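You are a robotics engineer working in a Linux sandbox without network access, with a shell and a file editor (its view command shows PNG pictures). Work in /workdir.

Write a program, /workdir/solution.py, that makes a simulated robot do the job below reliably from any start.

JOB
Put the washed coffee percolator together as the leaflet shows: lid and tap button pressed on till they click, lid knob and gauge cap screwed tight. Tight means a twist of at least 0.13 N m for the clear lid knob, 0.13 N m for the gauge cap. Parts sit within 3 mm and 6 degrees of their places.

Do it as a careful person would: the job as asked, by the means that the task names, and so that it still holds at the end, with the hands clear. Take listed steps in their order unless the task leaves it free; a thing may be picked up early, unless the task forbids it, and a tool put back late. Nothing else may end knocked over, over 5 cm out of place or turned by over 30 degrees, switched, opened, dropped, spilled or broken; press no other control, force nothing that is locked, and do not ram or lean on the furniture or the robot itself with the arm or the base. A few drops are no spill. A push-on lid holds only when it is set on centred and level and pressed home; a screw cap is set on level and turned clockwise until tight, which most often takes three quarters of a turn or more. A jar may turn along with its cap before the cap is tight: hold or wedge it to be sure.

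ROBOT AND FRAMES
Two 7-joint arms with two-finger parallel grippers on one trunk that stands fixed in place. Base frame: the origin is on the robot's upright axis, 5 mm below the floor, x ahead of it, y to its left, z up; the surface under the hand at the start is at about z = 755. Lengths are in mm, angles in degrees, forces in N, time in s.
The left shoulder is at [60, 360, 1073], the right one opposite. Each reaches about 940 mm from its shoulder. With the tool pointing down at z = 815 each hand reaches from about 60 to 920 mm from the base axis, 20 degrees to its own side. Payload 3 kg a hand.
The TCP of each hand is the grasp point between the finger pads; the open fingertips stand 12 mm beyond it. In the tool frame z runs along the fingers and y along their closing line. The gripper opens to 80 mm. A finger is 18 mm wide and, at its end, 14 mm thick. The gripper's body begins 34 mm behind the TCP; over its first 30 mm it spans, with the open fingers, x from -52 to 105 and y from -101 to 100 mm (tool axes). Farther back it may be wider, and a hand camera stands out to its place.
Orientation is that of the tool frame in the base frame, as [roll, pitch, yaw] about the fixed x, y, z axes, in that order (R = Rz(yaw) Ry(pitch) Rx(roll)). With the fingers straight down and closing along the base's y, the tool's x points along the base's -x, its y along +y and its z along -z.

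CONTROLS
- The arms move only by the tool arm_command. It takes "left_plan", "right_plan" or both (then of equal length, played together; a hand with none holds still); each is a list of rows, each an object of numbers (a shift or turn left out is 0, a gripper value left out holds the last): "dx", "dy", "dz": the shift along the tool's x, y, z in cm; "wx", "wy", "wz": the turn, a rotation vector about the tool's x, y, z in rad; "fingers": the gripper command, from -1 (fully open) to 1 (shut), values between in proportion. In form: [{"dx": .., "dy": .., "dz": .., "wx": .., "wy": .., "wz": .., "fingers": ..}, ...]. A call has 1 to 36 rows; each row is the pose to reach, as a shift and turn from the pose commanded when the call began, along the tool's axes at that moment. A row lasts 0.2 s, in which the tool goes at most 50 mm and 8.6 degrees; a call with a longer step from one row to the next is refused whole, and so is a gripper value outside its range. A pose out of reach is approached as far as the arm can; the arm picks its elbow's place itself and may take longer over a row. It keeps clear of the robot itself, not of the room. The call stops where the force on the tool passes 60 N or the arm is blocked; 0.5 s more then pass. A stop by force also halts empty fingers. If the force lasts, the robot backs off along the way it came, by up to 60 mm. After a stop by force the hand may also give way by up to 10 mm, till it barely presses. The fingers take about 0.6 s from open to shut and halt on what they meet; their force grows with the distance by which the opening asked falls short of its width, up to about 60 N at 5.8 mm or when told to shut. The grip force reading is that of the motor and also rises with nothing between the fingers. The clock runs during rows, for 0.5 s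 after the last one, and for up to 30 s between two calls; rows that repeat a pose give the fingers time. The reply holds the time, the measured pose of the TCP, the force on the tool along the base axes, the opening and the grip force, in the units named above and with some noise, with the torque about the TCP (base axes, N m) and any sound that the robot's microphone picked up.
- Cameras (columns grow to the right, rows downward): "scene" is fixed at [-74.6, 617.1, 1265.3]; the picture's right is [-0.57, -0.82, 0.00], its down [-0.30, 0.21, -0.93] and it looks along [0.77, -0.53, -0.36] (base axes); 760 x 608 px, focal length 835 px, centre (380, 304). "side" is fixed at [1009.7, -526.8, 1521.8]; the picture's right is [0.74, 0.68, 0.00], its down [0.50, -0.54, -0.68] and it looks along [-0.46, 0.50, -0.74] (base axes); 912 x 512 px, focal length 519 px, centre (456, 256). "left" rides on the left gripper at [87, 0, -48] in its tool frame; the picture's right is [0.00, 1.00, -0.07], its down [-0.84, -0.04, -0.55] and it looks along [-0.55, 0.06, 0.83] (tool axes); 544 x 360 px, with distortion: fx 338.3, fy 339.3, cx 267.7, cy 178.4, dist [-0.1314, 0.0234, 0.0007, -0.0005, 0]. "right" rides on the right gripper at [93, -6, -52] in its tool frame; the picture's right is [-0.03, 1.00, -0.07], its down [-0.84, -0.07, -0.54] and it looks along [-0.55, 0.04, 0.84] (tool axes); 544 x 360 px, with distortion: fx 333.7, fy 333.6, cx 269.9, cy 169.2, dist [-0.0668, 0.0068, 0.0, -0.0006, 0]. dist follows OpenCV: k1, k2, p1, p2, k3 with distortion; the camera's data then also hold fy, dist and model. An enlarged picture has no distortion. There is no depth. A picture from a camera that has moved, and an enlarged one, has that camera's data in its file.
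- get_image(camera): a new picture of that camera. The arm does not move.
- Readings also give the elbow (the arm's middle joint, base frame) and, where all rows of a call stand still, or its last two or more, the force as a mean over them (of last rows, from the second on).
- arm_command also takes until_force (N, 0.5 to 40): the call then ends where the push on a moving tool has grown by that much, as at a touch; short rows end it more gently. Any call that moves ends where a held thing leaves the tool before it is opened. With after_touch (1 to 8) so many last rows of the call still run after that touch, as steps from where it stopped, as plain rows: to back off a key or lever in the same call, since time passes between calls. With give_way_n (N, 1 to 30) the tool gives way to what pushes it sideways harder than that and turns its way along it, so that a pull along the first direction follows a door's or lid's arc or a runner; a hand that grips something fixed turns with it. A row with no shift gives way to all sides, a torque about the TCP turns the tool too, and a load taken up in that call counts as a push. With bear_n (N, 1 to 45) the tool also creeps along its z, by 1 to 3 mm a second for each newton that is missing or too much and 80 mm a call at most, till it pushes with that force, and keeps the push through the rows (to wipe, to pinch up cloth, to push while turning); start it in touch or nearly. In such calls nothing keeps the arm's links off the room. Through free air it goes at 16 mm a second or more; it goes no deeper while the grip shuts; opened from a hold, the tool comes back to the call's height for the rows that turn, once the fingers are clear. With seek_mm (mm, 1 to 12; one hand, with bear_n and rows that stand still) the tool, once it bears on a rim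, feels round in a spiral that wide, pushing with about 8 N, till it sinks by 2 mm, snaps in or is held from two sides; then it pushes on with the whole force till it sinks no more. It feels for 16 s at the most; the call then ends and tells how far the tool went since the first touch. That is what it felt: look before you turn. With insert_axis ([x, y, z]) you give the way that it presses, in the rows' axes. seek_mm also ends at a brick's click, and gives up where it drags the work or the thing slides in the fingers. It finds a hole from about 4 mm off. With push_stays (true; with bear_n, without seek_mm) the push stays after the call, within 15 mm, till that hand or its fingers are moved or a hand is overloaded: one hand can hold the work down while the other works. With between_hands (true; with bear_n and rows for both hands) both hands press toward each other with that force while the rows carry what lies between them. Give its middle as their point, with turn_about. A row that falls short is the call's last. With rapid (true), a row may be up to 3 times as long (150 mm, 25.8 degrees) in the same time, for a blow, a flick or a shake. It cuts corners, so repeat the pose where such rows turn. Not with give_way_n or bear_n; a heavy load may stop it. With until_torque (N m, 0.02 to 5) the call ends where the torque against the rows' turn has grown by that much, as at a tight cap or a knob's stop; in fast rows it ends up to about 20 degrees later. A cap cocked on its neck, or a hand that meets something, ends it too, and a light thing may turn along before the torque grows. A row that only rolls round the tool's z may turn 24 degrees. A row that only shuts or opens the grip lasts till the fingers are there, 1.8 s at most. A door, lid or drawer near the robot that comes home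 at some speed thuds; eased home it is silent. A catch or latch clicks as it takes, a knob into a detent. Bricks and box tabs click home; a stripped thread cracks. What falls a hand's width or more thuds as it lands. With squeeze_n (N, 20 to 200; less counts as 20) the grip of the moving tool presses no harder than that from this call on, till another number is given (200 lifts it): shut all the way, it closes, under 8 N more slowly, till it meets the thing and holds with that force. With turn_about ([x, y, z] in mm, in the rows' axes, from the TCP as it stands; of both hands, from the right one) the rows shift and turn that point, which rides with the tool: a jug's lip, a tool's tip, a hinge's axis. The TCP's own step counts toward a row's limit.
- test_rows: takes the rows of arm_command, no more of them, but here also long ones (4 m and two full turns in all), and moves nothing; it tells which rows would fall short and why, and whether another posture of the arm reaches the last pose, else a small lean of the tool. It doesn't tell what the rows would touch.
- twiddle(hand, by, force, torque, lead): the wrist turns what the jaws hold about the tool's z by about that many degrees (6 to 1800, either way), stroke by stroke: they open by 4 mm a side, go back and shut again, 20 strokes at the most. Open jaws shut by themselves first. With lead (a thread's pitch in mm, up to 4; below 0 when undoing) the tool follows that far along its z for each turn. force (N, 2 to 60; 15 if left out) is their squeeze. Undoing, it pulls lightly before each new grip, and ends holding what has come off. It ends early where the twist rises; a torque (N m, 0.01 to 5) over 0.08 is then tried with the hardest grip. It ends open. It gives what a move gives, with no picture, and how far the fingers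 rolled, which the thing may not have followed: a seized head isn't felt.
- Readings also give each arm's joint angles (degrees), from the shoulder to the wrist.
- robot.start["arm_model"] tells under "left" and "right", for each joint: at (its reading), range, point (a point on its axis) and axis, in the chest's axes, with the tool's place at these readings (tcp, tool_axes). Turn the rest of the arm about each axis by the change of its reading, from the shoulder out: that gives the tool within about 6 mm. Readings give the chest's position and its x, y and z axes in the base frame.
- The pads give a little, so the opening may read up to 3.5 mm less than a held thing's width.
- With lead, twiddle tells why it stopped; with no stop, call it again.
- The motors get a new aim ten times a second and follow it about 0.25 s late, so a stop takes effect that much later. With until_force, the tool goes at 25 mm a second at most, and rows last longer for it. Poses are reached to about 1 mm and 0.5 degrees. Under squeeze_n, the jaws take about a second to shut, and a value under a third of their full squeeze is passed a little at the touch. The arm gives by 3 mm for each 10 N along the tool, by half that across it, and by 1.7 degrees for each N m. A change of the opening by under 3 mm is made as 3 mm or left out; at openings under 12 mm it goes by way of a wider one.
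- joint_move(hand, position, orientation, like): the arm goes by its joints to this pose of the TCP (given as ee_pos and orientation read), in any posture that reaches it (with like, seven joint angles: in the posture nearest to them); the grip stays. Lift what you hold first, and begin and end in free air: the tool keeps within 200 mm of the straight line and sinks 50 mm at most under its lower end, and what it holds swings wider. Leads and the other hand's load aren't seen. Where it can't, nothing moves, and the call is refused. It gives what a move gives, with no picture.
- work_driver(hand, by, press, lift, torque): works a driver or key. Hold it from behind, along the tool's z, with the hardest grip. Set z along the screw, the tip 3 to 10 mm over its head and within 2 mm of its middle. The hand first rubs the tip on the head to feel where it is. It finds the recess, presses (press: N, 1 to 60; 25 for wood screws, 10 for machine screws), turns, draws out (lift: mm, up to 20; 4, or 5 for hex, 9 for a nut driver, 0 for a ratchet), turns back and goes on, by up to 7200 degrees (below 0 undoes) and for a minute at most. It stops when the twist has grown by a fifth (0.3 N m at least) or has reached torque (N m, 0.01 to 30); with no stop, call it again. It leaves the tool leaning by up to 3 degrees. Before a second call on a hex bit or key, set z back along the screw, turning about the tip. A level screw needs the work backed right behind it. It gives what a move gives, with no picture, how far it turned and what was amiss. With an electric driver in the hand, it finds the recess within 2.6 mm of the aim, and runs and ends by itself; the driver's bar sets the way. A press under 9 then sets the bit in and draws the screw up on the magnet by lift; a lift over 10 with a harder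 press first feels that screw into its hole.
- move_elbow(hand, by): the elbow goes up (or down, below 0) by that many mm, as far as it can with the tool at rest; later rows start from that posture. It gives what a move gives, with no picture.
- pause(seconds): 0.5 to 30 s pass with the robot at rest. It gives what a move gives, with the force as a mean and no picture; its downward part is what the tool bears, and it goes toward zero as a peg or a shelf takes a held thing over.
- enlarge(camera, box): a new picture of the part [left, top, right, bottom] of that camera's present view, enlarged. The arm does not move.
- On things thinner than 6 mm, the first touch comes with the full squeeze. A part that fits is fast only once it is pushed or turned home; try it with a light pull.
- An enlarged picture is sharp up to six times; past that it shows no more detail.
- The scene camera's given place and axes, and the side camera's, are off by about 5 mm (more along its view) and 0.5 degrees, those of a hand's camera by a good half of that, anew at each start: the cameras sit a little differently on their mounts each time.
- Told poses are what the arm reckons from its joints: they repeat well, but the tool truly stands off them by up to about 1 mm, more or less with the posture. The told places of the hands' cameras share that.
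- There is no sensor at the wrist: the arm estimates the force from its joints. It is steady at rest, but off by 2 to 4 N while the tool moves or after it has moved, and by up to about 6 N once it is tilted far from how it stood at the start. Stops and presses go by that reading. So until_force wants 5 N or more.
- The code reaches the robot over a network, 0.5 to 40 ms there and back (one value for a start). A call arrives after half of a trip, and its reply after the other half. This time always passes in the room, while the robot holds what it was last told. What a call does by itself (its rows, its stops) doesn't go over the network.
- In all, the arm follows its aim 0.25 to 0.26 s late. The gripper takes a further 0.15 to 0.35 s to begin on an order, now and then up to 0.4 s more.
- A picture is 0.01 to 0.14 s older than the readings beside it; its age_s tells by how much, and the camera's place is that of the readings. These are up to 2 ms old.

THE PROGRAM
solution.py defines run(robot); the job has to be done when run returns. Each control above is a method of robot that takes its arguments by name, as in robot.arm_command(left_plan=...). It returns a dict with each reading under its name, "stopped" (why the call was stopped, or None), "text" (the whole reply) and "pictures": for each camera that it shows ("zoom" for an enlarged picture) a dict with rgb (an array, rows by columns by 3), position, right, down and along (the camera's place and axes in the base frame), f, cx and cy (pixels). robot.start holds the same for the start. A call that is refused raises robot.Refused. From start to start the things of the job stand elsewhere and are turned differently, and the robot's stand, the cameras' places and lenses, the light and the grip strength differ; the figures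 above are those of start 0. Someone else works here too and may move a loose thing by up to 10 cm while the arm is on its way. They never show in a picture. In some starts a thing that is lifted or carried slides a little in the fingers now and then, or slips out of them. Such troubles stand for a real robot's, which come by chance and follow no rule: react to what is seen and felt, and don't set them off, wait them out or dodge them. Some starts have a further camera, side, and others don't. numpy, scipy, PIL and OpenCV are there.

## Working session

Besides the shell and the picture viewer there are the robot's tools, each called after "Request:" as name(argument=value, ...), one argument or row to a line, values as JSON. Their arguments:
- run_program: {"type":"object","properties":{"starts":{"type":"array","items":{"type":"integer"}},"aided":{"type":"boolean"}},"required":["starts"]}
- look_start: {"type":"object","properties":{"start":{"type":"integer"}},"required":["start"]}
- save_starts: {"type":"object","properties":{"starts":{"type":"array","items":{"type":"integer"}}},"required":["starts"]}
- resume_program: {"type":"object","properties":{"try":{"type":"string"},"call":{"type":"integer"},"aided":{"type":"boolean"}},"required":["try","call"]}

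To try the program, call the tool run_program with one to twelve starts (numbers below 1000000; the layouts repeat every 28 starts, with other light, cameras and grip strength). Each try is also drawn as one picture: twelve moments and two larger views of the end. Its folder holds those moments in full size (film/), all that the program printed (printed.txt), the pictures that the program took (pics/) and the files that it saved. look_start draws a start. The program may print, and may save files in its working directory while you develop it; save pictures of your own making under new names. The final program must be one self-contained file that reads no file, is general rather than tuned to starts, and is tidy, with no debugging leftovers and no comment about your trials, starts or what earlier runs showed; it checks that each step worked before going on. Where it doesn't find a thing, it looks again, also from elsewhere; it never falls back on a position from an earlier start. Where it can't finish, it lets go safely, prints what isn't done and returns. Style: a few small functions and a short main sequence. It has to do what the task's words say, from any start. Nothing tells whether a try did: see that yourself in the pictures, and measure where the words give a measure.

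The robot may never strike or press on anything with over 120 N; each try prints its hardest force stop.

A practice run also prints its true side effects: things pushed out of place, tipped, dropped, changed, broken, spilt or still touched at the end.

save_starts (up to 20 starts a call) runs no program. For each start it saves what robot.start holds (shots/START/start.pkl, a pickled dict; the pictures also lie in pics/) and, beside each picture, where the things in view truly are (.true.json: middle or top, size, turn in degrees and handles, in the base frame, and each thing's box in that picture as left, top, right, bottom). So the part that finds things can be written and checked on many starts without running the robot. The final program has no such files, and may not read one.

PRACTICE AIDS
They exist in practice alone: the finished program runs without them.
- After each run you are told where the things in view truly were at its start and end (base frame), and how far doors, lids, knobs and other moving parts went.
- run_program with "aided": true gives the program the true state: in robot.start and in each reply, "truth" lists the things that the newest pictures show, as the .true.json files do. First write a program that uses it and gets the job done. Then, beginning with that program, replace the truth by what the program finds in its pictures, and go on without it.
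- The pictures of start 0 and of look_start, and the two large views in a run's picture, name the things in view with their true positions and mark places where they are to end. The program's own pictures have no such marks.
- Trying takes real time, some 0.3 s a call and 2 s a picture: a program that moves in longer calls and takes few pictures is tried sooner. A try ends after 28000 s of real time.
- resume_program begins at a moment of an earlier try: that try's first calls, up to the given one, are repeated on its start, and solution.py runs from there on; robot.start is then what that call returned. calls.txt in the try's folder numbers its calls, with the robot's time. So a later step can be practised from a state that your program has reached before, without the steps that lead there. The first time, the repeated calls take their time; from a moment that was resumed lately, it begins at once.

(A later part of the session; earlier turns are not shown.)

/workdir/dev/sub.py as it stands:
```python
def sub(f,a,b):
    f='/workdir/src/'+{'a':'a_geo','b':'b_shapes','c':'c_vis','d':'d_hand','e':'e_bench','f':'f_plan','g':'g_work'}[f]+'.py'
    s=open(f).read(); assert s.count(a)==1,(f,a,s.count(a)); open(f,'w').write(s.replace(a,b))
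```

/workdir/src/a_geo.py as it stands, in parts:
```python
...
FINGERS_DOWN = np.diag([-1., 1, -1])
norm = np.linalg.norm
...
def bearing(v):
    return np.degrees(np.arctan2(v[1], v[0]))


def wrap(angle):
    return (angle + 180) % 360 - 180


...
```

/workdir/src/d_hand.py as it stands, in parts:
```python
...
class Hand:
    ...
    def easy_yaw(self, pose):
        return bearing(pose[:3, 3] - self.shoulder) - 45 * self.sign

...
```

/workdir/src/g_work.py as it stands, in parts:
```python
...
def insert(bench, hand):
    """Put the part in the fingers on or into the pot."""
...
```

```bash
cd /workdir && cat src/g_work.py; cat dev/dbg2.py dev/mk.sh dev/lg.sh dev/rs.sh
```

```text
# ------------------------------------------------------------------ handling

def close_up(hand, shape, pose):
    return hand.look(apply(pose, shape.middle), max(55, shape.radius + 20))


def take_hold(bench, hand, way, part, pose):
    """Come down on a part, looking for it on the way, and grip it."""
    hand.open(part.width + PLAY)
    bench.enter(hand, way)
    climb, views = (way[2] - way[1])[:3, 3], []
    for height in 65, 0:
        hand.move(shifted(way[1], climb * min(1, height / climb[2])), step=30)
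        views.append(close_up(hand, part.shape, pose))
    seen, found = fit_resting(views, part.shape, pose, 3)
    need(found.mean() > .3 and found[-1] > .25, f"the {part.name} is not where it was seen")
    tool = seen @ inv(pose) @ way[0]
    hand.move(shifted(tool, (HOVER - 3) * UP))
    hand.reach(tool, part.name)
    hand.shut(45 if tilt(pose) < 45 else 60)
    need(abs(hand.width + 1.5 - part.width) < 5, f"the fingers missed the {part.name}")
    held = inv(hand.pose) @ seen
    return Load(part, shifted(held, -held[1, 3] * Y), seen)


def see_load(hand):
    """See how the part sits in the fingers now. The clear knob does not show against every background."""
    part, held, _ = hand.load
    need(hand.width > part.width - 7, f"the {part.name} slipped out")
    views = [close_up(hand, part.shape, hand.pose @ held)]
    swung = [hand.pose @ frame(axes=turn(angle * Y)) @ held for angle in (0, -5, 5, -10, 10)]
    fits = [fit(views, part.shape, start, [2, .3, 3, .5, 2], about=hand.pose) for start in swung]
    pose, found = fits[np.argmax([found[0] + .05 * (k == 0) for k, (_, found) in enumerate(fits)])]
    need(found[0] > .2 or part.shape is KNOB, f"the {part.name} has shifted in the fingers")
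    if found[0] > .35:
        hand.load = hand.load._replace(held=inv(hand.pose) @ pose)


def pick(bench, part, planned):
    """Take a loose part and lift it into free air."""
    risk, hand, way = planned
    need(risk < 15, f"the {part.name} cannot be reached safely")
    hand.load = take_hold(bench, hand, way, part, bench.loose[part.shape])
    del bench.loose[part.shape]
    hand.move(shifted(hand.pose, 20 * UP), step=10)
    see_load(hand)
    hand.leave()
    return hand


def upright_at(hand, base):
    """The tool pose at which the part in the fingers stands upright on the point base."""
    pose = hand.pose @ hand.load.held
    return frame(base, between(pose[:3, 2], UP)) @ frame(-pose[:3, 3]) @ hand.pose


def release(hand):
    hand.load = None
    if hand.width > .5:
        hand.open(hand.width + 12)
    hand.leave()


def set_down(bench, hand):
    """Put the part in the fingers on a tray."""
    way = plan_setting_down(bench, hand, hand.load).way
    bench.enter(hand, way)
    hand.move(way[1], step=30)
    hand.feel(shifted(way[0], -2 * UP))
    bench.loose[hand.load.part.shape] = way[0] @ hand.load.held
    release(hand)


def insert(bench, hand):
    """Put the part in the fingers on or into the pot."""
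    part, way = hand.load.part, plan_insertion(bench, hand, hand.load).way
    end = (way[0] @ hand.load.held)[2, 3]
    bench.enter(hand, way)
    bench.brought, hand.sounds, bench.other(hand).sounds = part, [], []
    for nudge in 0, 0, 1.5, -1.5:
        hand.move(way[1], step=30)
        see_load(hand)
        site = bench.place(part, 0)
        view = close_up(hand, part.mark, site)
        view.cover(apply(hand.pose @ hand.load.held, part.shape.cloud))
        site, found = fit([view], part.mark, site, [1.5, 1.5, 0])
        need(found[0] > .25, f"the place for the {part.name} does not show")
        aim = site[:3, 3] * [1, 1, 0] + nudge * heading(hand.angles(hand.pose)[0])
        hand.settle(upright_at(hand, aim + bench.place(part, part.mouth + 5)[2, 3] * UP))
        goal = upright_at(hand, aim + end * UP)
        hand.feel(shifted(goal, max(0, way[0][2, 3] - 3 - goal[2, 3]) * UP))
        if (hand.pose @ hand.load.held)[2, 3] < end + 6:
            return release(hand)
    raise Trouble(f"the {part.name} does not go on")


def carry_pot(bench, angle, shift):
    """Lift the open pot a little by its rim, turn and shift it, and set it down."""
    path = [shifted(bench.pot @ frame(axes=turn(share * angle * UP)), share * shift) @ inv(bench.pot)
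            for share in np.linspace(0, 1, 16)]
    plans = []
    for hand, side, lean in product(bench.hands, (-1, 1), (0, 20)):
        held = inv(frame(apply(bench.pot, 203 * UP) + 66.6 * bench.scale * side * Y, attitude(0, lean))) @ bench.pot
        for tool in sorted(around(bench.pot, held), key=lambda tool: sum(strain(hand, p @ tool) for p in path))[:3]:
            start, end = (plan(bench, hand, [step @ tool], 24) for step in (path[0], shifted(path[-1], -shift)))
            plans.append((start.risk + end.risk + max(strain(hand, p @ tool) for p in path), hand, start.way, end.way))
    _, hand, way, way_back = min(plans, key=first)
    hand.open(24)
    bench.enter(hand, way)
    hand.reach(way[0], "pot's rim")
    hand.shut(60)
    hand.way = [shifted(pose, shift) for pose in way_back]
    hand.move(*[shifted(step @ way[0], 8 * UP) for step in path])
    hand.feel(path[-1] @ way[0])
    bench.pot = path[-1] @ bench.pot
    release(hand)
    check_pot(bench)


def face_pot(bench):
    """Turn the open pot, in short arcs, till its tap faces the robot."""
    for _ in range(5):
        off = wrap(180 - bearing(bench.pot[:3, 0]))
        if abs(off) > 30 and bench.top is RIM:
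            carry_pot(bench, np.clip(off, -85, 85), CENTRE)


def move_aside(bench, part):
    set_down(bench, pick(bench, part, plan_pick(bench, part, plan_setting_down)))


def remedies(bench, part):
    """What would make a part easier to take, each with the risk that remains: to move it, a neighbour or the pot."""
    pose = bench.loose[part.shape]

    def risk(**changes):
        trial = copy(bench)
        vars(trial).update(changes)
        return plan_pick(trial, part, plan_insertion if tilt(pose) < 45 else plan_setting_down).risk + len(changes)

    if tilt(pose) > 45:
        yield risk(), partial(move_aside, bench, part)
    for other in PARTS:
        if other.shape in bench.loose and 0 < norm((bench.loose[other.shape] - pose)[:3, 3]) < 180:
            rest = {shape: at for shape, at in bench.loose.items() if shape is not other.shape}
            yield risk(loose=rest) + plan_pick(bench, other, plan_setting_down).risk, partial(move_aside, bench, other)
    if bench.top is RIM:
        shift = plan_pot_shift(bench, part)
        yield risk(pot=shifted(bench.pot, shift)), partial(carry_pot, bench, 0, shift)


def fetch(bench, part):
    """Bring a loose part to its place, making room first where that helps."""
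    for _ in range(4):
        planned = plan_pick(bench, part, plan_insertion)
        options = list(remedies(bench, part)) if planned.risk > 5 else []
        if not options or min(map(first, options)) > planned.risk - 1:
            break
        min(options, key=first)[1]()
    insert(bench, pick(bench, part, planned))


# ------------------------------------------------------------------ fastening

TIGHT = .13


def hold_lid(bench, hand):
    """Bear on the lid with shut fingers, from the hand's side, so that it cannot turn with the knob."""
    point = apply(bench.pot, 220 * UP) + 58 * bench.scale * heading(105 * hand.sign)
    way = plan(bench, hand, [frame(point, attitude(-75 * hand.sign, 66))], 0).way
    hand.shut(40)
    bench.enter(hand, way)
    hand.reach(shifted(way[0], 8 * UP), "lid")
    need(hand.feel(shifted(way[0], -8 * UP)), "the lid is not felt in its place")
    hand.bear(25, push_stays=True)


def hold_handle(bench, hand):
    """Hold the pot by the handle on the hand's side, so that it cannot turn or tip."""
    point = apply(bench.pot, 92 * heading(-HANDLE * hand.sign) + 177 * UP)
    tools = [frame(point, attitude(bearing(bench.pot[:3, 3] - point), lean)) for lean in (52, 60)]
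    way = plan(bench, hand, tools, 74).way
    hand.open(74)
    bench.enter(hand, way)
    hand.move(way[1], step=30)
    hand.reach(way[0], "pot's handle")
    hand.shut(45)
    need(hand.width > 40, "the fingers missed the pot's handle")


def screw(hand, stroke):
    """Turn what the fingers hold, stroke by stroke, till it bears well over the twist asked.

    A stroke that is stopped springs back, so the last bit is turned in small steps, whose twists are measured.
    """
    idle, start = [hand.torque], hand.angles(hand.pose)[0]
    for _ in range(1800 // stroke):
        stopped = hand.twist(stroke, 15, stroke * .007, until_torque=.35)
        idle.append(hand.torque)
        twists = []
        while stopped and (len(twists) < 5 or len(twists) < 8 and sum(twists[-3:]) > 3 * TIGHT):
            hand.twist(4, 5)
            twists.append(hand.torque - np.median(idle))
            if sum(twists[-3:]) > 7 * TIGHT:
                return
        hand.open(hand.width + 11)
        hand.twist(hand.angles(hand.pose)[0] - start, 22)
        idle.append(hand.torque)
        hand.shut(45)
    raise Trouble("the thread does not get tight")


def fasten(bench, part):
    """Press or screw home a part that has been set on, while the other hand steadies the pot."""
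    pose, stroke, plans = bench.place(part, part.rest), {KNOB: 90, CAP: 56}.get(part.shape, 0), []
    for hand in bench.hands[part.shape is CAP:]:
        tools = [tool for lean in (0, 23, 34) for tool in grasps(bench, part, pose, lean)]
        if stroke:
            yaw = -105 * hand.sign if part.shape is KNOB else bearing((bench.pot - pose)[:3, 3])
            tools = [frame(tools[0][:3, 3], attitude(yaw + stroke / 2))]
        plans.append(plan(bench, hand, tools, part.width + PLAY))
    _, hand, way = min(plans, key=first)
    helper = bench.other(hand)
    if part.shape is not LID:
        (hold_lid if part.shape is KNOB else hold_handle)(bench, helper)
    bench.brought = None
    bench.brought = take_hold(bench, hand, way, part, pose).part
    if stroke:
        screw(hand, stroke)
    else:
        hand.bear(45)
    release(hand)
    bench.park(but=helper)
    release(helper)
    need(stroke or re.search("snap|click", " ".join(hand.sounds + helper.sounds)), f"the {part.name} did not click")


# ------------------------------------------------------------------ the job

def shows_at(bench, part, height):
    """Whether a part is seen in its place at that height, by one hand's camera or else the other's."""
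    pose = bench.place(part, height)
    middle = apply(pose, part.shape.middle)
    for hand in sorted(bench.hands, key=lambda hand: norm(hand.at - middle)):
        bench.park(but=hand)
        hand.move(hand.aimed(middle, 30, *((-10, 250) if part.mark is RIM else (5, 450 - height))))
        seen, found = fit([close_up(hand, part.shape, pose)], part.shape, pose, [1, 1, 2])
        if found[0] > .3 and norm(seen[:3, 3] - pose[:3, 3]) < 5:
            return True
    return False


def mount(bench, part, attempt):
    """One attempt at a step of the leaflet."""
    check_pot(bench)
    perhaps_there = bench.brought is part or attempt % 3 == 2
    if not (perhaps_there and any(shows_at(bench, part, height) for height in {part.rest, part.seat})):
        if attempt or part.shape not in bench.loose:
            survey(bench, part)
        need(part.shape in bench.loose, f"the {part.name} is not to be seen")
        face_pot(bench)
        fetch(bench, part)
    if part.fastened:
        check_pot(bench)
        fasten(bench, part)
        check_pot(bench)
    need(shows_at(bench, part, part.seat), f"the {part.name} does not show in its place")
    bench.fitted.append(part)


def size_up(bench, _attempt):
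    views = find_pot(bench) + calibrate(bench)
    find_front(bench, views)
    find_leaflet(bench, views)
    bench.middle = bench.pot[:3, 3]


def let_go(bench):
    """Put down what the hands carry, and take them off the work, the upper one first."""
    for hand in sorted(bench.hands, key=lambda hand: -hand.at[2]):
        with suppress(Trouble):
            if hand.load and hand.width > 4:
                hand.leave()
                set_down(bench, hand)
        with suppress(Trouble):
            release(hand)
            bench.park(but=bench.other(hand))


def persist(bench, step, *arguments):
    """Do a step, and after trouble let go and try again. Tells whether it worked."""
    for attempt in range(8):
        try:
            step(bench, *arguments, attempt)
            return True
        except Trouble as trouble:
            print(f"Trouble: {trouble}")
            let_go(bench)
    return False


def run(robot):
    bench = Bench(robot)
    if persist(bench, size_up) and all(persist(bench, mount, part) for part in PARTS):
        print("The percolator is put together.")
    else:
        print("Not done:", ", ".join(part.name for part in PARTS[len(bench.fitted):]))
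    let_go(bench)


# ---------------- dev instrumentation
import pickle, time, sys, traceback
np.set_printoptions(precision=2, suppress=True, linewidth=200)
MAXA=4; TRUTH={}; ST=dict(n=0,t=0,k=0,bench=None); LOG=open('log.txt','w'); FITS=open('fits.pkl','wb')
NM={LID:'percolator lid',STEM:'pump stem',BASKET:'coffee basket',SPREADER:'spreader plate',TUBE:'gauge tube',BUTTON:'tap button',KNOB:'clear lid knob',COLLAR:'brass collar',CAP:'gauge cap',SPRING:'basket spring'}
SN={v:k for k,v in list(globals().items()) if isinstance(v,Shape)}
def log(*a): print('#%d t%.0f'%(ST['n'],ST['t']),*a,file=LOG,flush=True)
def tr(shape):
    t=TRUTH.get(NM.get(shape)); return '' if not t else 'true %s tilt %s z%s yaw %s'%(t['centre'],t.get('tilt'),t.get('foot_top_z'),t.get('yaw'))
class Spy:
    def __init__(s,robot):
        s.robot=robot; s.start=robot.start; s.Refused=robot.Refused; s.see(robot.start)
    def see(s,r):
        ST['t']=r.get('t',ST['t'])
        for t in r.get('truth') or []: TRUTH[t['name']]=t
    def __getattr__(s,name):
        def call(**k):
            r=getattr(s.robot,name)(**k); ST['n']+=1; s.see(r)
            if name=='arm_command':
                side='left' if 'left_plan' in k else 'right'; o={a:b for a,b in k.items() if 'plan' not in a and a!='insert_axis'}
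                ex=[l[:130] for l in r['text'].split('\n') if not l.startswith(('left_','right_','chest','t:','stops so')) and 'joints allow' not in l]
                if o or ex or set(k[side+'_plan'][0])=={'wz','dz'} and len(k[side+'_plan'])==1: log('  ',side,o,np.array(r[side+'_ee_pos']),'yaw %.0f'%wrap(r[side+'_orientation'][2]-180),'F',r[side+'_force'],'Tz',r[side+'_ft_torque'][2],'w',r[side+'_gripper_width'],ex or '')
                if 'heard' in r['text'] and 'keys' not in ST: ST['keys']=1; log([(a,b) for a,b in r.items() if not a.startswith(('left','right','truth','text','chest'))])
            return r
        return call
def pack(v): return dict(rgb=cv2.imencode('.png',v.rgb)[1],f=v.f,centre=v.centre,camera=v.camera,open=cv2.imencode('.png',v.open)[1],side=v.hand.side)
_fit=fit
def fit(views,shape,pose,freedom,about=None):
    p,f=_fit(views,shape,pose,freedom,about); who=sys._getframe(1).f_code.co_name
    if who in('<listcomp>','<dictcomp>','fit_resting'): who=sys._getframe(2).f_code.co_name
    if who not in('search',):
        A=np.eye(3) if about is None else about[:3,:3]
        if who!='see_load' or ST.get('last')!=ST['n']:
            ST['last']=ST['n']; pickle.dump((ST['n'],who,SN[shape],[pack(v) for v in views],pose,freedom,about,p,f),FITS); FITS.flush()
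            log(' fit',who,SN[shape],f,'d',(apply(p,shape.middle)-apply(pose,shape.middle))@A,'at',apply(p,shape.middle).round(1),'tilt %.1f'%tilt(p),tr(shape))
    return p,f
def spy(name,after):
    f=globals()[name]
    def g(*a,**k):
        r=f(*a,**k); after(r,*a); return r
    globals()[name]=g
def showplan(tag):
    def a(r,*_):
        if sys._getframe(2).f_code.co_name!='plan_pick': log(' ',tag,r.hand.side,'risk %.2f'%r.risk,r.way[0][:3,3],r.hand.angles(r.way[0]),'up',(r.way[2]-r.way[0])[:3,3].round())
    return a
for n in('plan_pick','plan_insertion','plan_setting_down'): spy(n,showplan(n))
spy('search',lambda r,b,st,sh,ti: log(' search',SN[sh],'%.2f'%r[0],*([apply(r[1],sh.middle).round(),'tilt %.0f'%tilt(r[1])] if r[1] is not None else []),tr(sh)))
spy('carry_pot',lambda r,b,a,s: log(' carried pot',a,s))
spy('see_load',lambda r,h: log(' load',h.load[1][:3,3],h.load[1][:3,2]))
def potlog(r,b,*_):
    t=TRUTH.get('coffee percolator'); log(' pot',b.pot[:3,3],'S %.3f face %.1f'%(b.scale,bearing(b.pot[:3,0])),*(['true',(np.array(t['centre'])-25.4*b.scale*heading(t['yaw']-90))[:2],t['foot_top_z'][0],wrap(t['yaw']-90)] if t else []))
spy('check_pot',potlog)
_mount=mount
def mount(b,part,again):
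    if again>=MAXA: raise SystemExit("too many attempts")
    log('==',part.name,'again' if again else '')
    pickle.dump(dict(pot=b.pot,leaflet=b.leaflet[[0,1,2,-1,-2,len(b.leaflet)//2]],trays=b.trays,fitted=len(b.fitted),loose={SN[k]:v for k,v in b.loose.items()},surveys=b.surveys,hands=[(h.mount,h.bias) for h in b.hands]),open('state%d.pkl'%ST['n'],'wb'))
    try: _mount(b,part,again)
    except Trouble as e: log('!! TROUBLE',e,'@',[f.name for f in traceback.extract_tb(e.__traceback__)][2:],tr(part.shape)); raise
    log(' done',tr(part.shape))
_run=run
def run(robot):
    t0=time.process_time()
    try: _run(Spy(robot))
    except SystemExit as e: print(e)
    print('t',ST['t'],'calls',ST['n'],'cpu %.0f'%(time.process_time()-t0))
#!/bin/bash
cd /workdir; cat src/[a-z]_*.py "$@" > solution.py; python3 -m pyflakes solution.py 2>/dev/null; python3 -c "
import os;os.chdir('/tmp');exec(open('/workdir/solution.py').read())"; wc -l solution.py
#!/bin/bash
# lg.sh run from to : compact log between call numbers
awk -v a=${2:-0} -v b=${3:-99999} '{n=substr($1,2)+0} n>=a&&n<=b' /workdir/runs/$1/log.txt | grep -v -e 'fit check_pot' -e " pot \[" | sed -e "s/ t[0-9]* */ /; s/\.0\([],]\)/\1/g; s/[{}',]//g; s/  */ /g; s/\[ /[/g; s/ \]/]/g; s/ yaw [-0-9.]*$//; s/stopped in row \([0-9]*\) ([a-z]* hand): the \(force\|torque\).*/STOP \2]/; s/until_//" | cut -c1-${W:-190}
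#!/bin/bash
# rs.sh statefile [script]: build a solution that resumes with that state
cd /workdir; python3 -c "print('STATE=',repr(open('$1','rb').read()))" > /tmp/state.py
cat > /tmp/cont.py <<'F'
def run(robot):
    b=rebuild(Spy(robot),STATE); print(all(persist(b,mount,p) for p in PARTS[len(b.fitted):])); b.park()
F
dev/mk.sh dev/dbg2.py dev/res.py /tmp/state.py ${2:-/tmp/cont.py}
```

```bash
cd /workdir && python3 - <<'E'
import sys; sys.path.insert(0,'dev')
from sub import sub
sub('d','''        yaw, pitch, roll = Rotation.from_matrix(pose[:3, :3] @ FINGERS_DOWN).as_euler("ZYX", degrees=True)
        return np.array([self.easy_yaw(pose) + wrap(yaw - self.easy_yaw(pose)), -pitch, roll])
''','''        axes, easy = pose[:3, :3] @ FINGERS_DOWN, self.easy_yaw(pose)
        lean, roll = bearing([norm(axes[2, 1:]), axes[2, 0]]), bearing(axes[2, :0:-1])
        return np.array([easy + wrap(bearing(axes[:, 0]) - easy), lean, roll])
''')
E
dev/mk.sh dev/dbg2.py; ls runs | tail -8; df -h /workdir | tail -1
```

```text
1253 solution.py
019_start0
019_start2
019_start20
019_start24
020_start2
021_start2
022_start2
023_start2
/dev/vda        252G  3.1G   79G   4% /
```

Request:
run_program(
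  starts=[0,20,24,6,12,25],
  aided=true,
)

```text
start 0: the program ran to its end; ended at 432 s after 280 calls; force stops 0; side effects: none; picture: runs/024_start0/film.png
truly, at the start (base frame, mm): coffee percolator middle [643.0, 19.0, 856.0], turned -103.0 degrees; pump stem middle [598.0, 340.0, 838.0], turned 171.0 degrees; basket spring middle [502.0, 253.0, 770.0], turned 120.0 degrees; brass collar middle [724.0, 253.0, 765.0], turned -82.0 degrees; coffee basket middle [626.0, 245.0, 781.0], turned -14.0 degrees; spreader plate middle [755.0, 350.0, 769.0], turned -16.0 degrees; gauge tube middle [666.0, -297.0, 823.0], turned 17.0 degrees; percolator lid middle [775.0, -223.0, 776.0], turned -179.0 degrees; clear lid knob middle [641.0, -216.0, 774.0], turned -79.0 degrees; gauge cap middle [596.0, -239.0, 773.0], turned -122.0 degrees; tap button middle [632.0, -287.0, 771.0], turned 14.0 degrees; green parts tray middle [718.0, -239.0, 767.0], turned -73.0 degrees; green parts tray middle [634.0, 311.0, 763.0], turned -87.0 degrees; coffee percolator leaflet middle [883.0, 41.0, 1042.0], turned -84.0 degrees; mash mill crank middle [1055.0, 150.0, 1070.0], turned to -0.0 degrees (shut 0.0, open 360.0)
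truly, at the end (base frame, mm): coffee percolator middle [643.0, 19.0, 856.0], turned -103.0 degrees; pump stem middle [667.0, 13.0, 876.0], turned 140.0 degrees; brass collar middle [724.0, 253.0, 765.0], turned -82.0 degrees; coffee basket middle [626.0, 245.0, 781.0], turned -14.0 degrees; spreader plate middle [755.0, 350.0, 769.0], turned -16.0 degrees; gauge tube middle [666.0, -297.0, 823.0], turned 17.0 degrees; percolator lid middle [775.0, -223.0, 776.0], turned -179.0 degrees; clear lid knob middle [641.0, -216.0, 774.0], turned -79.0 degrees; gauge cap middle [596.0, -239.0, 773.0], turned -122.0 degrees; tap button middle [632.0, -287.0, 771.0], turned 14.0 degrees
truly, parts that move: mash mill crank turns from 0 (shut) to 360 (open) degrees: -0 at the start, -0 to -0 on the way, -0 at the end; cheese grater crank turns from 0 (shut) to 360 (open) degrees: -0 at the start, -0 to -0 on the way, -0 at the end
Trouble: the basket spring does not show in its place
Trouble: the basket spring is not where it was seen
Trouble: the basket spring is not where it was seen
Trouble: the basket spring is not where it was seen
too many attempts
t 432.3 calls 280 cpu 253

start 20: the program ran to its end; ended at 575 s after 330 calls; force stops 1, the hardest at 60 N; side effects: none; picture: runs/024_start20/film.png
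truly, at the start (base frame, mm): coffee percolator middle [579.0, -131.0, 864.0], turned -109.0 degrees; pump stem middle [586.0, 204.0, 845.0], turned 170.0 degrees; basket spring middle [719.0, -142.0, 767.0], turned 117.0 degrees; brass collar middle [548.0, 145.0, 767.0], turned 156.0 degrees; coffee basket middle [672.0, 92.0, 784.0], turned -138.0 degrees; spreader plate middle [673.0, 225.0, 771.0], turned 76.0 degrees; gauge tube middle [499.0, -460.0, 830.0], turned 20.0 degrees; percolator lid middle [669.0, -415.0, 779.0], turned -47.0 degrees; clear lid knob middle [559.0, -346.0, 777.0], turned 86.0 degrees; gauge cap middle [461.0, -424.0, 776.0], turned 49.0 degrees; tap button middle [481.0, -307.0, 773.0], turned -120.0 degrees; green parts tray middle [676.0, 158.0, 764.0], turned -92.0 degrees; green parts tray middle [601.0, -406.0, 769.0], turned -107.0 degrees; coffee percolator leaflet middle [846.0, -157.0, 1043.0], turned -97.0 degrees
truly, at the end (base frame, mm): coffee percolator middle [498.0, -125.0, 864.0], turned -83.0 degrees; pump stem middle [524.0, -122.0, 886.0], turned -150.0 degrees; basket spring middle [719.0, -142.0, 767.0], turned 117.0 degrees; brass collar middle [548.0, 145.0, 767.0], turned 156.0 degrees; coffee basket middle [672.0, 92.0, 784.0], turned -138.0 degrees; spreader plate middle [673.0, 225.0, 771.0], turned 76.0 degrees; gauge tube middle [499.0, -460.0, 830.0], turned 20.0 degrees; percolator lid middle [669.0, -415.0, 779.0], turned -47.0 degrees; clear lid knob middle [559.0, -346.0, 777.0], turned 86.0 degrees; gauge cap middle [461.0, -424.0, 776.0], turned 49.0 degrees; tap button middle [481.0, -307.0, 773.0], turned -120.0 degrees
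truly, parts that move: mash mill crank turns from 0 (shut) to 360 (open) degrees: -0 at the start, -0 to -0 on the way, -0 at the end; cheese grater crank turns from 0 (shut) to 360 (open) degrees: -0 at the start, -0 to -0 on the way, -0 at the end; citrus press lever turns from 0 (shut) to 80 (open) degrees: -0 at the start, -0 to -0 on the way, -0 at the end
Trouble: the right hand fell short
Trouble: the right hand fell short
Trouble: stopped in row 5 (right hand): the force on the tool passed its limit at 60 N (the readings are from after the stop); the commanded pose is now the measured one
Trouble: stopped in row 4 (right hand): the arm was blocked (hand on something outside); the commanded pose is now the measured one
too many attempts
t 575.2 calls 330 cpu 209

start 24: the program ran to its end; ended at 1033 s after 682 calls; force stops 1, the hardest at 117 N; side effects: none; picture: runs/024_start24/film.png
truly, at the start (base frame, mm): coffee percolator middle [661.0, -27.0, 849.0], turned 178.0 degrees; pump stem middle [703.0, 278.0, 830.0], turned -41.0 degrees; basket spring middle [705.0, 131.0, 759.0], turned -95.0 degrees; brass collar middle [879.0, 169.0, 755.0], turned 75.0 degrees; coffee basket middle [780.0, 186.0, 771.0], turned -46.0 degrees; spreader plate middle [872.0, 288.0, 758.0], turned -89.0 degrees; gauge tube middle [678.0, -325.0, 816.0], turned -171.0 degrees; percolator lid middle [776.0, -283.0, 766.0], turned -55.0 degrees; clear lid knob middle [660.0, -227.0, 764.0], turned -53.0 degrees; gauge cap middle [583.0, -314.0, 763.0], turned 105.0 degrees; tap button middle [597.0, -230.0, 761.0], turned 43.0 degrees; green parts tray middle [719.0, -278.0, 757.0], turned -95.0 degrees; green parts tray middle [796.0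, 223.0, 752.0], turned -94.0 degrees; coffee percolator leaflet middle [994.0, -45.0, 1032.0], turned -97.0 degrees
truly, at the end (base frame, mm): coffee percolator middle [636.0, -45.0, 849.0], turned -103.0 degrees; pump stem middle [661.0, -51.0, 870.0], turned -159.0 degrees; basket spring middle [663.0, -51.0, 869.0], turned -77.0 degrees; brass collar middle [662.0, -51.0, 884.0], turned 16.0 degrees; coffee basket middle [662.0, -52.0, 910.0], turned -66.0 degrees; spreader plate middle [662.0, -51.0, 940.0], turned -178.0 degrees; gauge tube middle [576.0, -98.0, 871.0], turned -173.0 degrees; percolator lid middle [661.0, -51.0, 963.0], turned 13.0 degrees; clear lid knob middle [661.0, -51.0, 986.0], turned -134.0 degrees; gauge cap middle [575.0, -98.0, 930.0], turned -92.0 degrees; tap button middle [551.0, -25.0, 830.0], turned -3.0 degrees
truly, parts that move: mash mill crank turns from 0 (shut) to 360 (open) degrees: -0 at the start, -0 to -0 on the way, -0 at the end; cheese grater crank turns from 0 (shut) to 360 (open) degrees: -0 at the start, -0 to -0 on the way, -0 at the end
Trouble: the place for the lid does not show
The percolator is put together.
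t 1033.1 calls 682 cpu 131

start 6: the program ran to its end; ended at 425 s after 268 calls; force stops 0; side effects: perk gauge on the floor; perk gauge cap on the floor; perk right tray was pushed out of place; perk left tray was pushed out of place; picture: runs/024_start6/film.png
truly, at the start (base frame, mm): coffee percolator middle [723.0, 96.0, 855.0], turned -69.0 degrees; pump stem middle [712.0, 403.0, 776.0], turned 108.0 degrees; basket spring middle [807.0, 254.0, 768.0], turned 84.0 degrees; brass collar middle [604.0, 292.0, 764.0], turned 93.0 degrees; coffee basket middle [687.0, 288.0, 780.0], turned -83.0 degrees; spreader plate middle [725.0, 424.0, 771.0], turned 17.0 degrees; gauge tube middle [720.0, -219.0, 822.0], turned 3.0 degrees; percolator lid middle [827.0, -161.0, 775.0], turned -3.0 degrees; clear lid knob middle [728.0, -100.0, 773.0], turned -19.0 degrees; gauge cap middle [655.0, -212.0, 772.0], turned -58.0 degrees; tap button middle [645.0, -127.0, 770.0], turned -169.0 degrees; green parts tray middle [689.0, 341.0, 761.0], turned -83.0 degrees; green parts tray middle [776.0, -166.0, 766.0], turned -86.0 degrees
truly, at the end (base frame, mm): coffee percolator middle [784.0, 274.0, 855.0], turned -46.0 degrees; pump stem middle [801.0, 291.0, 875.0], turned -170.0 degrees; basket spring middle [795.0, 387.0, 768.0], turned 102.0 degrees; brass collar middle [590.0, 363.0, 764.0], turned 111.0 degrees; coffee basket middle [670.0, 382.0, 780.0], turned -65.0 degrees; spreader plate middle [670.0, 521.0, 768.0], turned 37.0 degrees; gauge tube middle [421.0, 94.0, 10.0], turned 141.0 degrees; percolator lid middle [704.0, -75.0, 775.0], turned 64.0 degrees; clear lid knob middle [620.0, -82.0, 773.0], turned 27.0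 degrees; gauge cap middle [796.0, 328.0, 18.0], turned 94.0 degrees; tap button middle [594.0, -98.0, 770.0], turned 58.0 degrees; coffee percolator leaflet middle [970.0, 122.0, 1041.0], turned -84.0 degrees
truly, parts that move: mash mill crank turns from 0 (shut) to 360 (open) degrees: -0 at the start, -0 to -0 on the way, -0 at the end
Trouble: something is in the way of the basket spring
Trouble: something is in the way of the basket spring
Trouble: the basket spring has shifted in the fingers
Trouble: the right hand fell short
too many attempts
t 424.6 calls 268 cpu 264

start 12: the program ran to its end; ended at 382 s after 232 calls; force stops 0; side effects: perk base hangs over the edge; perk spring was dropped, not set down; picture: runs/024_start12/film.png
truly, at the start (base frame, mm): coffee percolator middle [696.0, 83.0, 854.0], turned 87.0 degrees; pump stem middle [875.0, 366.0, 835.0], turned -71.0 degrees; basket spring middle [745.0, 214.0, 763.0], turned -56.0 degrees; brass collar middle [826.0, 441.0, 757.0], turned 102.0 degrees; coffee basket middle [695.0, 338.0, 774.0], turned -136.0 degrees; spreader plate middle [858.0, 278.0, 761.0], turned -103.0 degrees; gauge tube middle [744.0, -208.0, 820.0], turned 177.0 degrees; percolator lid middle [866.0, -94.0, 769.0], turned 172.0 degrees; clear lid knob middle [720.0, -109.0, 767.0], turned -72.0 degrees; gauge cap middle [697.0, -196.0, 766.0], turned -132.0 degrees; tap button middle [650.0, -115.0, 764.0], turned -35.0 degrees; green parts tray middle [799.0, -148.0, 760.0], turned -78.0 degrees; green parts tray middle [748.0, 334.0, 754.0], turned -86.0 degrees; coffee percolator leaflet middle [1004.0, 131.0, 1034.0], turned -83.0 degrees
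truly, at the end (base frame, mm): coffee percolator middle [646.0, 74.0, 854.0], turned -81.0 degrees; pump stem middle [671.0, 79.0, 875.0], turned -154.0 degrees; basket spring middle [800.0, 362.0, 764.0], turned 46.0 degrees; brass collar middle [539.0, 457.0, 757.0], turned -119.0 degrees; coffee basket middle [600.0, 435.0, 774.0], turned -9.0 degrees; spreader plate middle [701.0, 464.0, 761.0], turned 2.0 degrees; gauge tube middle [744.0, -208.0, 820.0], turned 177.0 degrees; percolator lid middle [866.0, -94.0, 769.0], turned 172.0 degrees; clear lid knob middle [720.0, -109.0, 767.0], turned -72.0 degrees; gauge cap middle [697.0, -196.0, 766.0], turned -132.0 degrees; tap button middle [650.0, -115.0, 764.0], turned -35.0 degrees; green parts tray middle [799.0, -148.0, 760.0], turned -78.0 degrees
truly, parts that move: mash mill crank turns from 0 (shut) to 360 (open) degrees: -0 at the start, -0 to -0 on the way, -0 at the end
Trouble: stopped in row 2 (left hand): the arm was blocked (forearm on something outside); the commanded pose is now the measured one
Trouble: the place for the basket spring does not show
Trouble: the right hand fell short
Trouble: the right hand fell short
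too many attempts
t 382.0 calls 232 cpu 155

start 25: the program ran to its end; ended at 457 s after 278 calls; force stops 0; side effects: none; picture: runs/024_start25/film.png
truly, at the start (base frame, mm): coffee percolator middle [661.0, 6.0, 848.0], turned -99.0 degrees; pump stem middle [598.0, 309.0, 829.0], turned 176.0 degrees; basket spring middle [536.0, 159.0, 760.0], turned 51.0 degrees; brass collar middle [797.0, 170.0, 755.0], turned 170.0 degrees; coffee basket middle [626.0, 207.0, 771.0], turned -144.0 degrees; spreader plate middle [727.0, 298.0, 759.0], turned 126.0 degrees; gauge tube middle [666.0, -335.0, 815.0], turned 165.0 degrees; percolator lid middle [772.0, -261.0, 767.0], turned -31.0 degrees; clear lid knob middle [638.0, -194.0, 765.0], turned 96.0 degrees; gauge cap middle [588.0, -329.0, 764.0], turned -32.0 degrees; tap button middle [572.0, -248.0, 761.0], turned 122.0 degrees; green parts tray middle [650.0, 261.0, 752.0], turned -91.0 degrees; green parts tray middle [703.0, -284.0, 758.0], turned -92.0 degrees; coffee percolator leaflet middle [912.0, 21.0, 1032.0], turned -89.0 degrees
truly, at the end (base frame, mm): coffee percolator middle [576.0, -64.0, 848.0], turned -101.0 degrees; pump stem middle [601.0, -69.0, 868.0], turned 100.0 degrees; basket spring middle [602.0, -69.0, 868.0], turned 72.0 degrees; brass collar middle [798.0, 148.0, 755.0], turned 167.0 degrees; coffee basket middle [630.0, 197.0, 771.0], turned -147.0 degrees; spreader plate middle [737.0, 280.0, 759.0], turned 123.0 degrees; gauge tube middle [666.0, -335.0, 815.0], turned 165.0 degrees; percolator lid middle [772.0, -261.0, 767.0], turned -31.0 degrees; clear lid knob middle [638.0, -194.0, 765.0], turned 96.0 degrees; gauge cap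 middle [588.0, -329.0, 764.0], turned -32.0 degrees; tap button middle [572.0, -248.0, 761.0], turned 122.0 degrees
truly, parts that move: mash mill crank turns from 0 (shut) to 360 (open) degrees: -0 at the start, -0 to -0 on the way, -0 at the end; cheese grater crank turns from 0 (shut) to 360 (open) degrees: -0 at the start, -0 to -0 on the way, -0 at the end
Trouble: something is in the way of the brass collar
Trouble: something is in the way of the brass collar
Trouble: something is in the way of the brass collar
Trouble: something is in the way of the brass collar
too many attempts
t 457.4 calls 278 cpu 165
```

```bash
cd /workdir && dev/lg.sh 024_start0 60 200 | head -60
```

```text
#64 fit take_hold STEM [0.69 0.77] d [-0.14 0.38 -0.75] at [597.5 339.9 838.4] tilt 1.3 true [598 340 838] tilt 0 z[761 916]
#64 fit take_hold STEM [0.65 0.69] d [1.68 -1.61 -2.92] at [599.2 338.3 835.5] tilt 0.0 true [598 340 838] tilt 0 z[761 916]
#66 left force: 6 [599.3 337.6 903.6] yaw -45 F [0.6 0.5 1.4] Tz 0.27 w 23.9 
#70 left squeeze_n: 45 [599.3 338.4 903.5] yaw -45 F [1.3 0.8 -0.3] Tz 0.08 w 9.3 
#72 fit see_load STEM [0.72] d [1.72 -0.4 -1.49] at [597.7 339.3 856.4] tilt 1.3 true [598 340 858] tilt 0 z[780 935]
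#72 load [0.47 -0.41 143.62] [0.02 0. -0.96]
#73 plan_insertion left risk 0.02 [667.73 10.42 939.16] [-73.19 -1.01 0.01] up [0. 0. 185.]
#77 fit see_load STEM [0.68] d [-0.25 -0.26 -0.37] at [667. 13.2 1047.4] tilt 0.1 true [667 14 1048] tilt 1 z[970 1126]
#77 load [-0.03 -0.66 143.24] [0.02 -0. -0.96]
#78 fit insert RIM [0.74] d [-0.11 -0.08 0.] at [666.4 13.1 955.4] tilt 0.0 
#82 left force: 6 [667.4 9.5 941.2] yaw -73 F [1.3 -0.4 1.4] Tz 0.16 w 9.0 ["STOP force]
#87 fit shows_at STEM [0.66] d [-0.84 0.08 1.46] at [665.6 13.3 877.1] tilt 0.0 true [667 13 876] tilt 0 z[798 953]
#87 done true [667 13 876] tilt 0 z[798 953]
#87 == basket spring 
#90 plan_pick left risk 0.29 [501.38 252.23 777.19] [-0.04 -0. 0.] up [0. 0. 240.]
#96 fit take_hold SPRING [0.6 0.61] d [2.73 -0.14 -3.75] at [504.1 252.1 767.] tilt 1.4 true [502 253 770] tilt 0 z[761 779]
#96 fit take_hold SPRING [0.57 0.61] d [-0.15 0.02 0.] at [504. 252.1 767.] tilt 0.0 true [502 253 770] tilt 0 z[761 779]
#98 left force: 6 [504.5 251.7 773.6] yaw 0 F [0.7 -0.9 1.3] Tz 0.17 w 31.0 
#102 left squeeze_n: 45 [504.3 251.5 773.6] yaw 0 F [1 -0.6 0.8] Tz 0.0 w 16.4 
#104 fit see_load SPRING [0.45] d [-1.05 0.25 -0.06] at [504.6 252.8 787.1] tilt 0.1 true [501 252 790] tilt 0 z[781 799]
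#104 load [-0.66 0.26 15.41] [-0. -0. -0.96]
#105 plan_insertion left risk 0.28 [665.86 13.62 926.65] [-72.96 0.11 -0.04] up [0. 0. 91.]
#109 fit see_load SPRING [0.46] d [1.48 -0.29 -1.42] at [665.4 14.6 977.6] tilt 0.5 true [665 16 979] tilt 0 z[970 988]
#109 load [-6.41 -0.08 16.7] [0.09 0. -0.95]
#110 fit insert RIM [0.48] d [-0.14 0.13 0.] at [666.2 13.2 955.4] tilt 0.0 
#114 left force: 6 [664.6 18. 966.5] yaw -73 F [-0.2 0.3 1.1] Tz -0.06 w 16.4 ["STOP force]
#116 fit see_load SPRING [0.61] d [-0.98 -0.03 0.62] at [667.9 6.9 974.3] tilt 3.6 true [665 16 979] tilt 0 z[970 989]
#116 load [-7.1 -0.11 17.34] [0.06 0. -0.96]
#117 fit insert RIM [0.49] d [-0.13 0.29 0.] at [666.2 13.3 955.4] tilt 0.0 
#121 left force: 6 [664.9 18.6 966.3] yaw -73 F [-0.8 -0.5 1.6] Tz 0.08 w 16.4 ["STOP force]
#123 fit see_load SPRING [0.57] d [-0.08 -0.03 0.36] at [667.7 7.9 973.7] tilt 3.4 true [665 17 979] tilt 0 z[969 988]
#123 load [-7.16 -0.14 17.71] [0.06 0. -0.96]
#124 fit insert RIM [0.48] d [-0.08 0.41 0.] at [666.2 13.5 955.4] tilt 0.0 
#128 left force: 6 [665.8 17.4 966.4] yaw -73 F [0.6 -0.2 2] Tz 0.16 w 16.4 ["STOP force]
#130 fit see_load SPRING [0.59] d [-0.29 0.13 -0.1] at [667.2 7. 973.7] tilt 3.5 true [664 16 979] tilt 0 z[969 988]
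#130 load [-7.44 -0. 17.61] [0.06 0. -0.96]
#131 fit insert RIM [0.46] d [-0. 0.29 0.] at [666.3 13.3 955.4] tilt 0.0 
#135 left force: 6 [663.7 20.5 929.3] yaw -73 F [0.5 -0.7 0.2] Tz 0.34 w 16.4 
#140 fit shows_at SPRING [0.19] d [-0.23 0.38 -0.36] at [666.1 13.4 873.7] tilt 0.0 true [634 41 806] tilt 90 z[796 816]
#143 fit shows_at SPRING [0.22] d [0.41 -1.56 -0.96] at [666.7 11.5 873.1] tilt 0.0 true [634 41 806] tilt 90 z[796 816]
#143 !! TROUBLE the basket spring does not show in its place @ [need] true [634 41 806] tilt 90 z[796 816]
#146 == basket spring again
#150 fit shows_at SPRING [0.18] d [-0.9 -0.14 -1.29] at [665.6 12.9 872.7] tilt 0.0 true [634 41 806] tilt 90 z[796 816]
#153 fit shows_at SPRING [0.2] d [-0.74 -0.82 -1.38] at [665.7 12.2 872.6] tilt 0.0 true [634 41 806] tilt 90 z[796 816]
#180 search LID 0.33 [775. -225. 776.] tilt 0 true [775 -223 776] tilt 0 z[760 792]
#180 search BASKET 0.29 [625. 245. 782.] tilt 0 true [626 245 781] tilt 0 z[761 802]
#180 search SPREADER 0.50 [754. 350. 770.] tilt 0 true [755 350 769] tilt 0 z[761 777]
#180 search TUBE 0.29 [665. -297. 823.] tilt 0 true [666 -297 823] tilt 0 z[760 887]
#180 search BUTTON 0.51 [631. -288. 771.] tilt 0 true [632 -287 771] tilt 0 z[760 781]
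#180 search KNOB 0.27 [640. -219. 778.] tilt 17 true [641 -216 774] tilt 0 z[760 788]
#180 search COLLAR 0.51 [723. 253. 766.] tilt 0 true [724 253 765] tilt 0 z[761 770]
#180 search CAP 0.35 [596. -239. 774.] tilt 0 true [596 -239 773] tilt 0 z[760 786]
#180 search SOCKET 0.35 [683. -319. 770.] tilt 0 
#180 search SPRING 0.06 [406. 291. 765.] tilt 0 true [634 41 806] tilt 90 z[796 816]
#180 search SPRING 0.09 [422. 84. 767.] tilt 90 true [634 41 806] tilt 90 z[796 816]
#180 plan_pick left risk 6.60 [423.53 84.43 775.55] [1.76 -25. 0.] up [0. 0. 242.]
#180 plan_pick left risk 0.10 [423.53 84.43 772.66] [1.76 0. 0.] up [0. 0. 245.]
#180 plan_pick left risk 0.10 [423.53 84.43 772.66] [1.76 0. 0.] up [0. 0. 245.]
#180 plan_pick left risk 0.10 [423.53 84.43 772.66] [1.76 0. 0.] up [0. 0. 245.]
#187 fit take_hold SPRING [0.16 0.13] d [-0.57 -0.78 -0.15] at [421.2 83.6 767.2] tilt 88.5 true [634 41 806] tilt 90 z[796 816]
```

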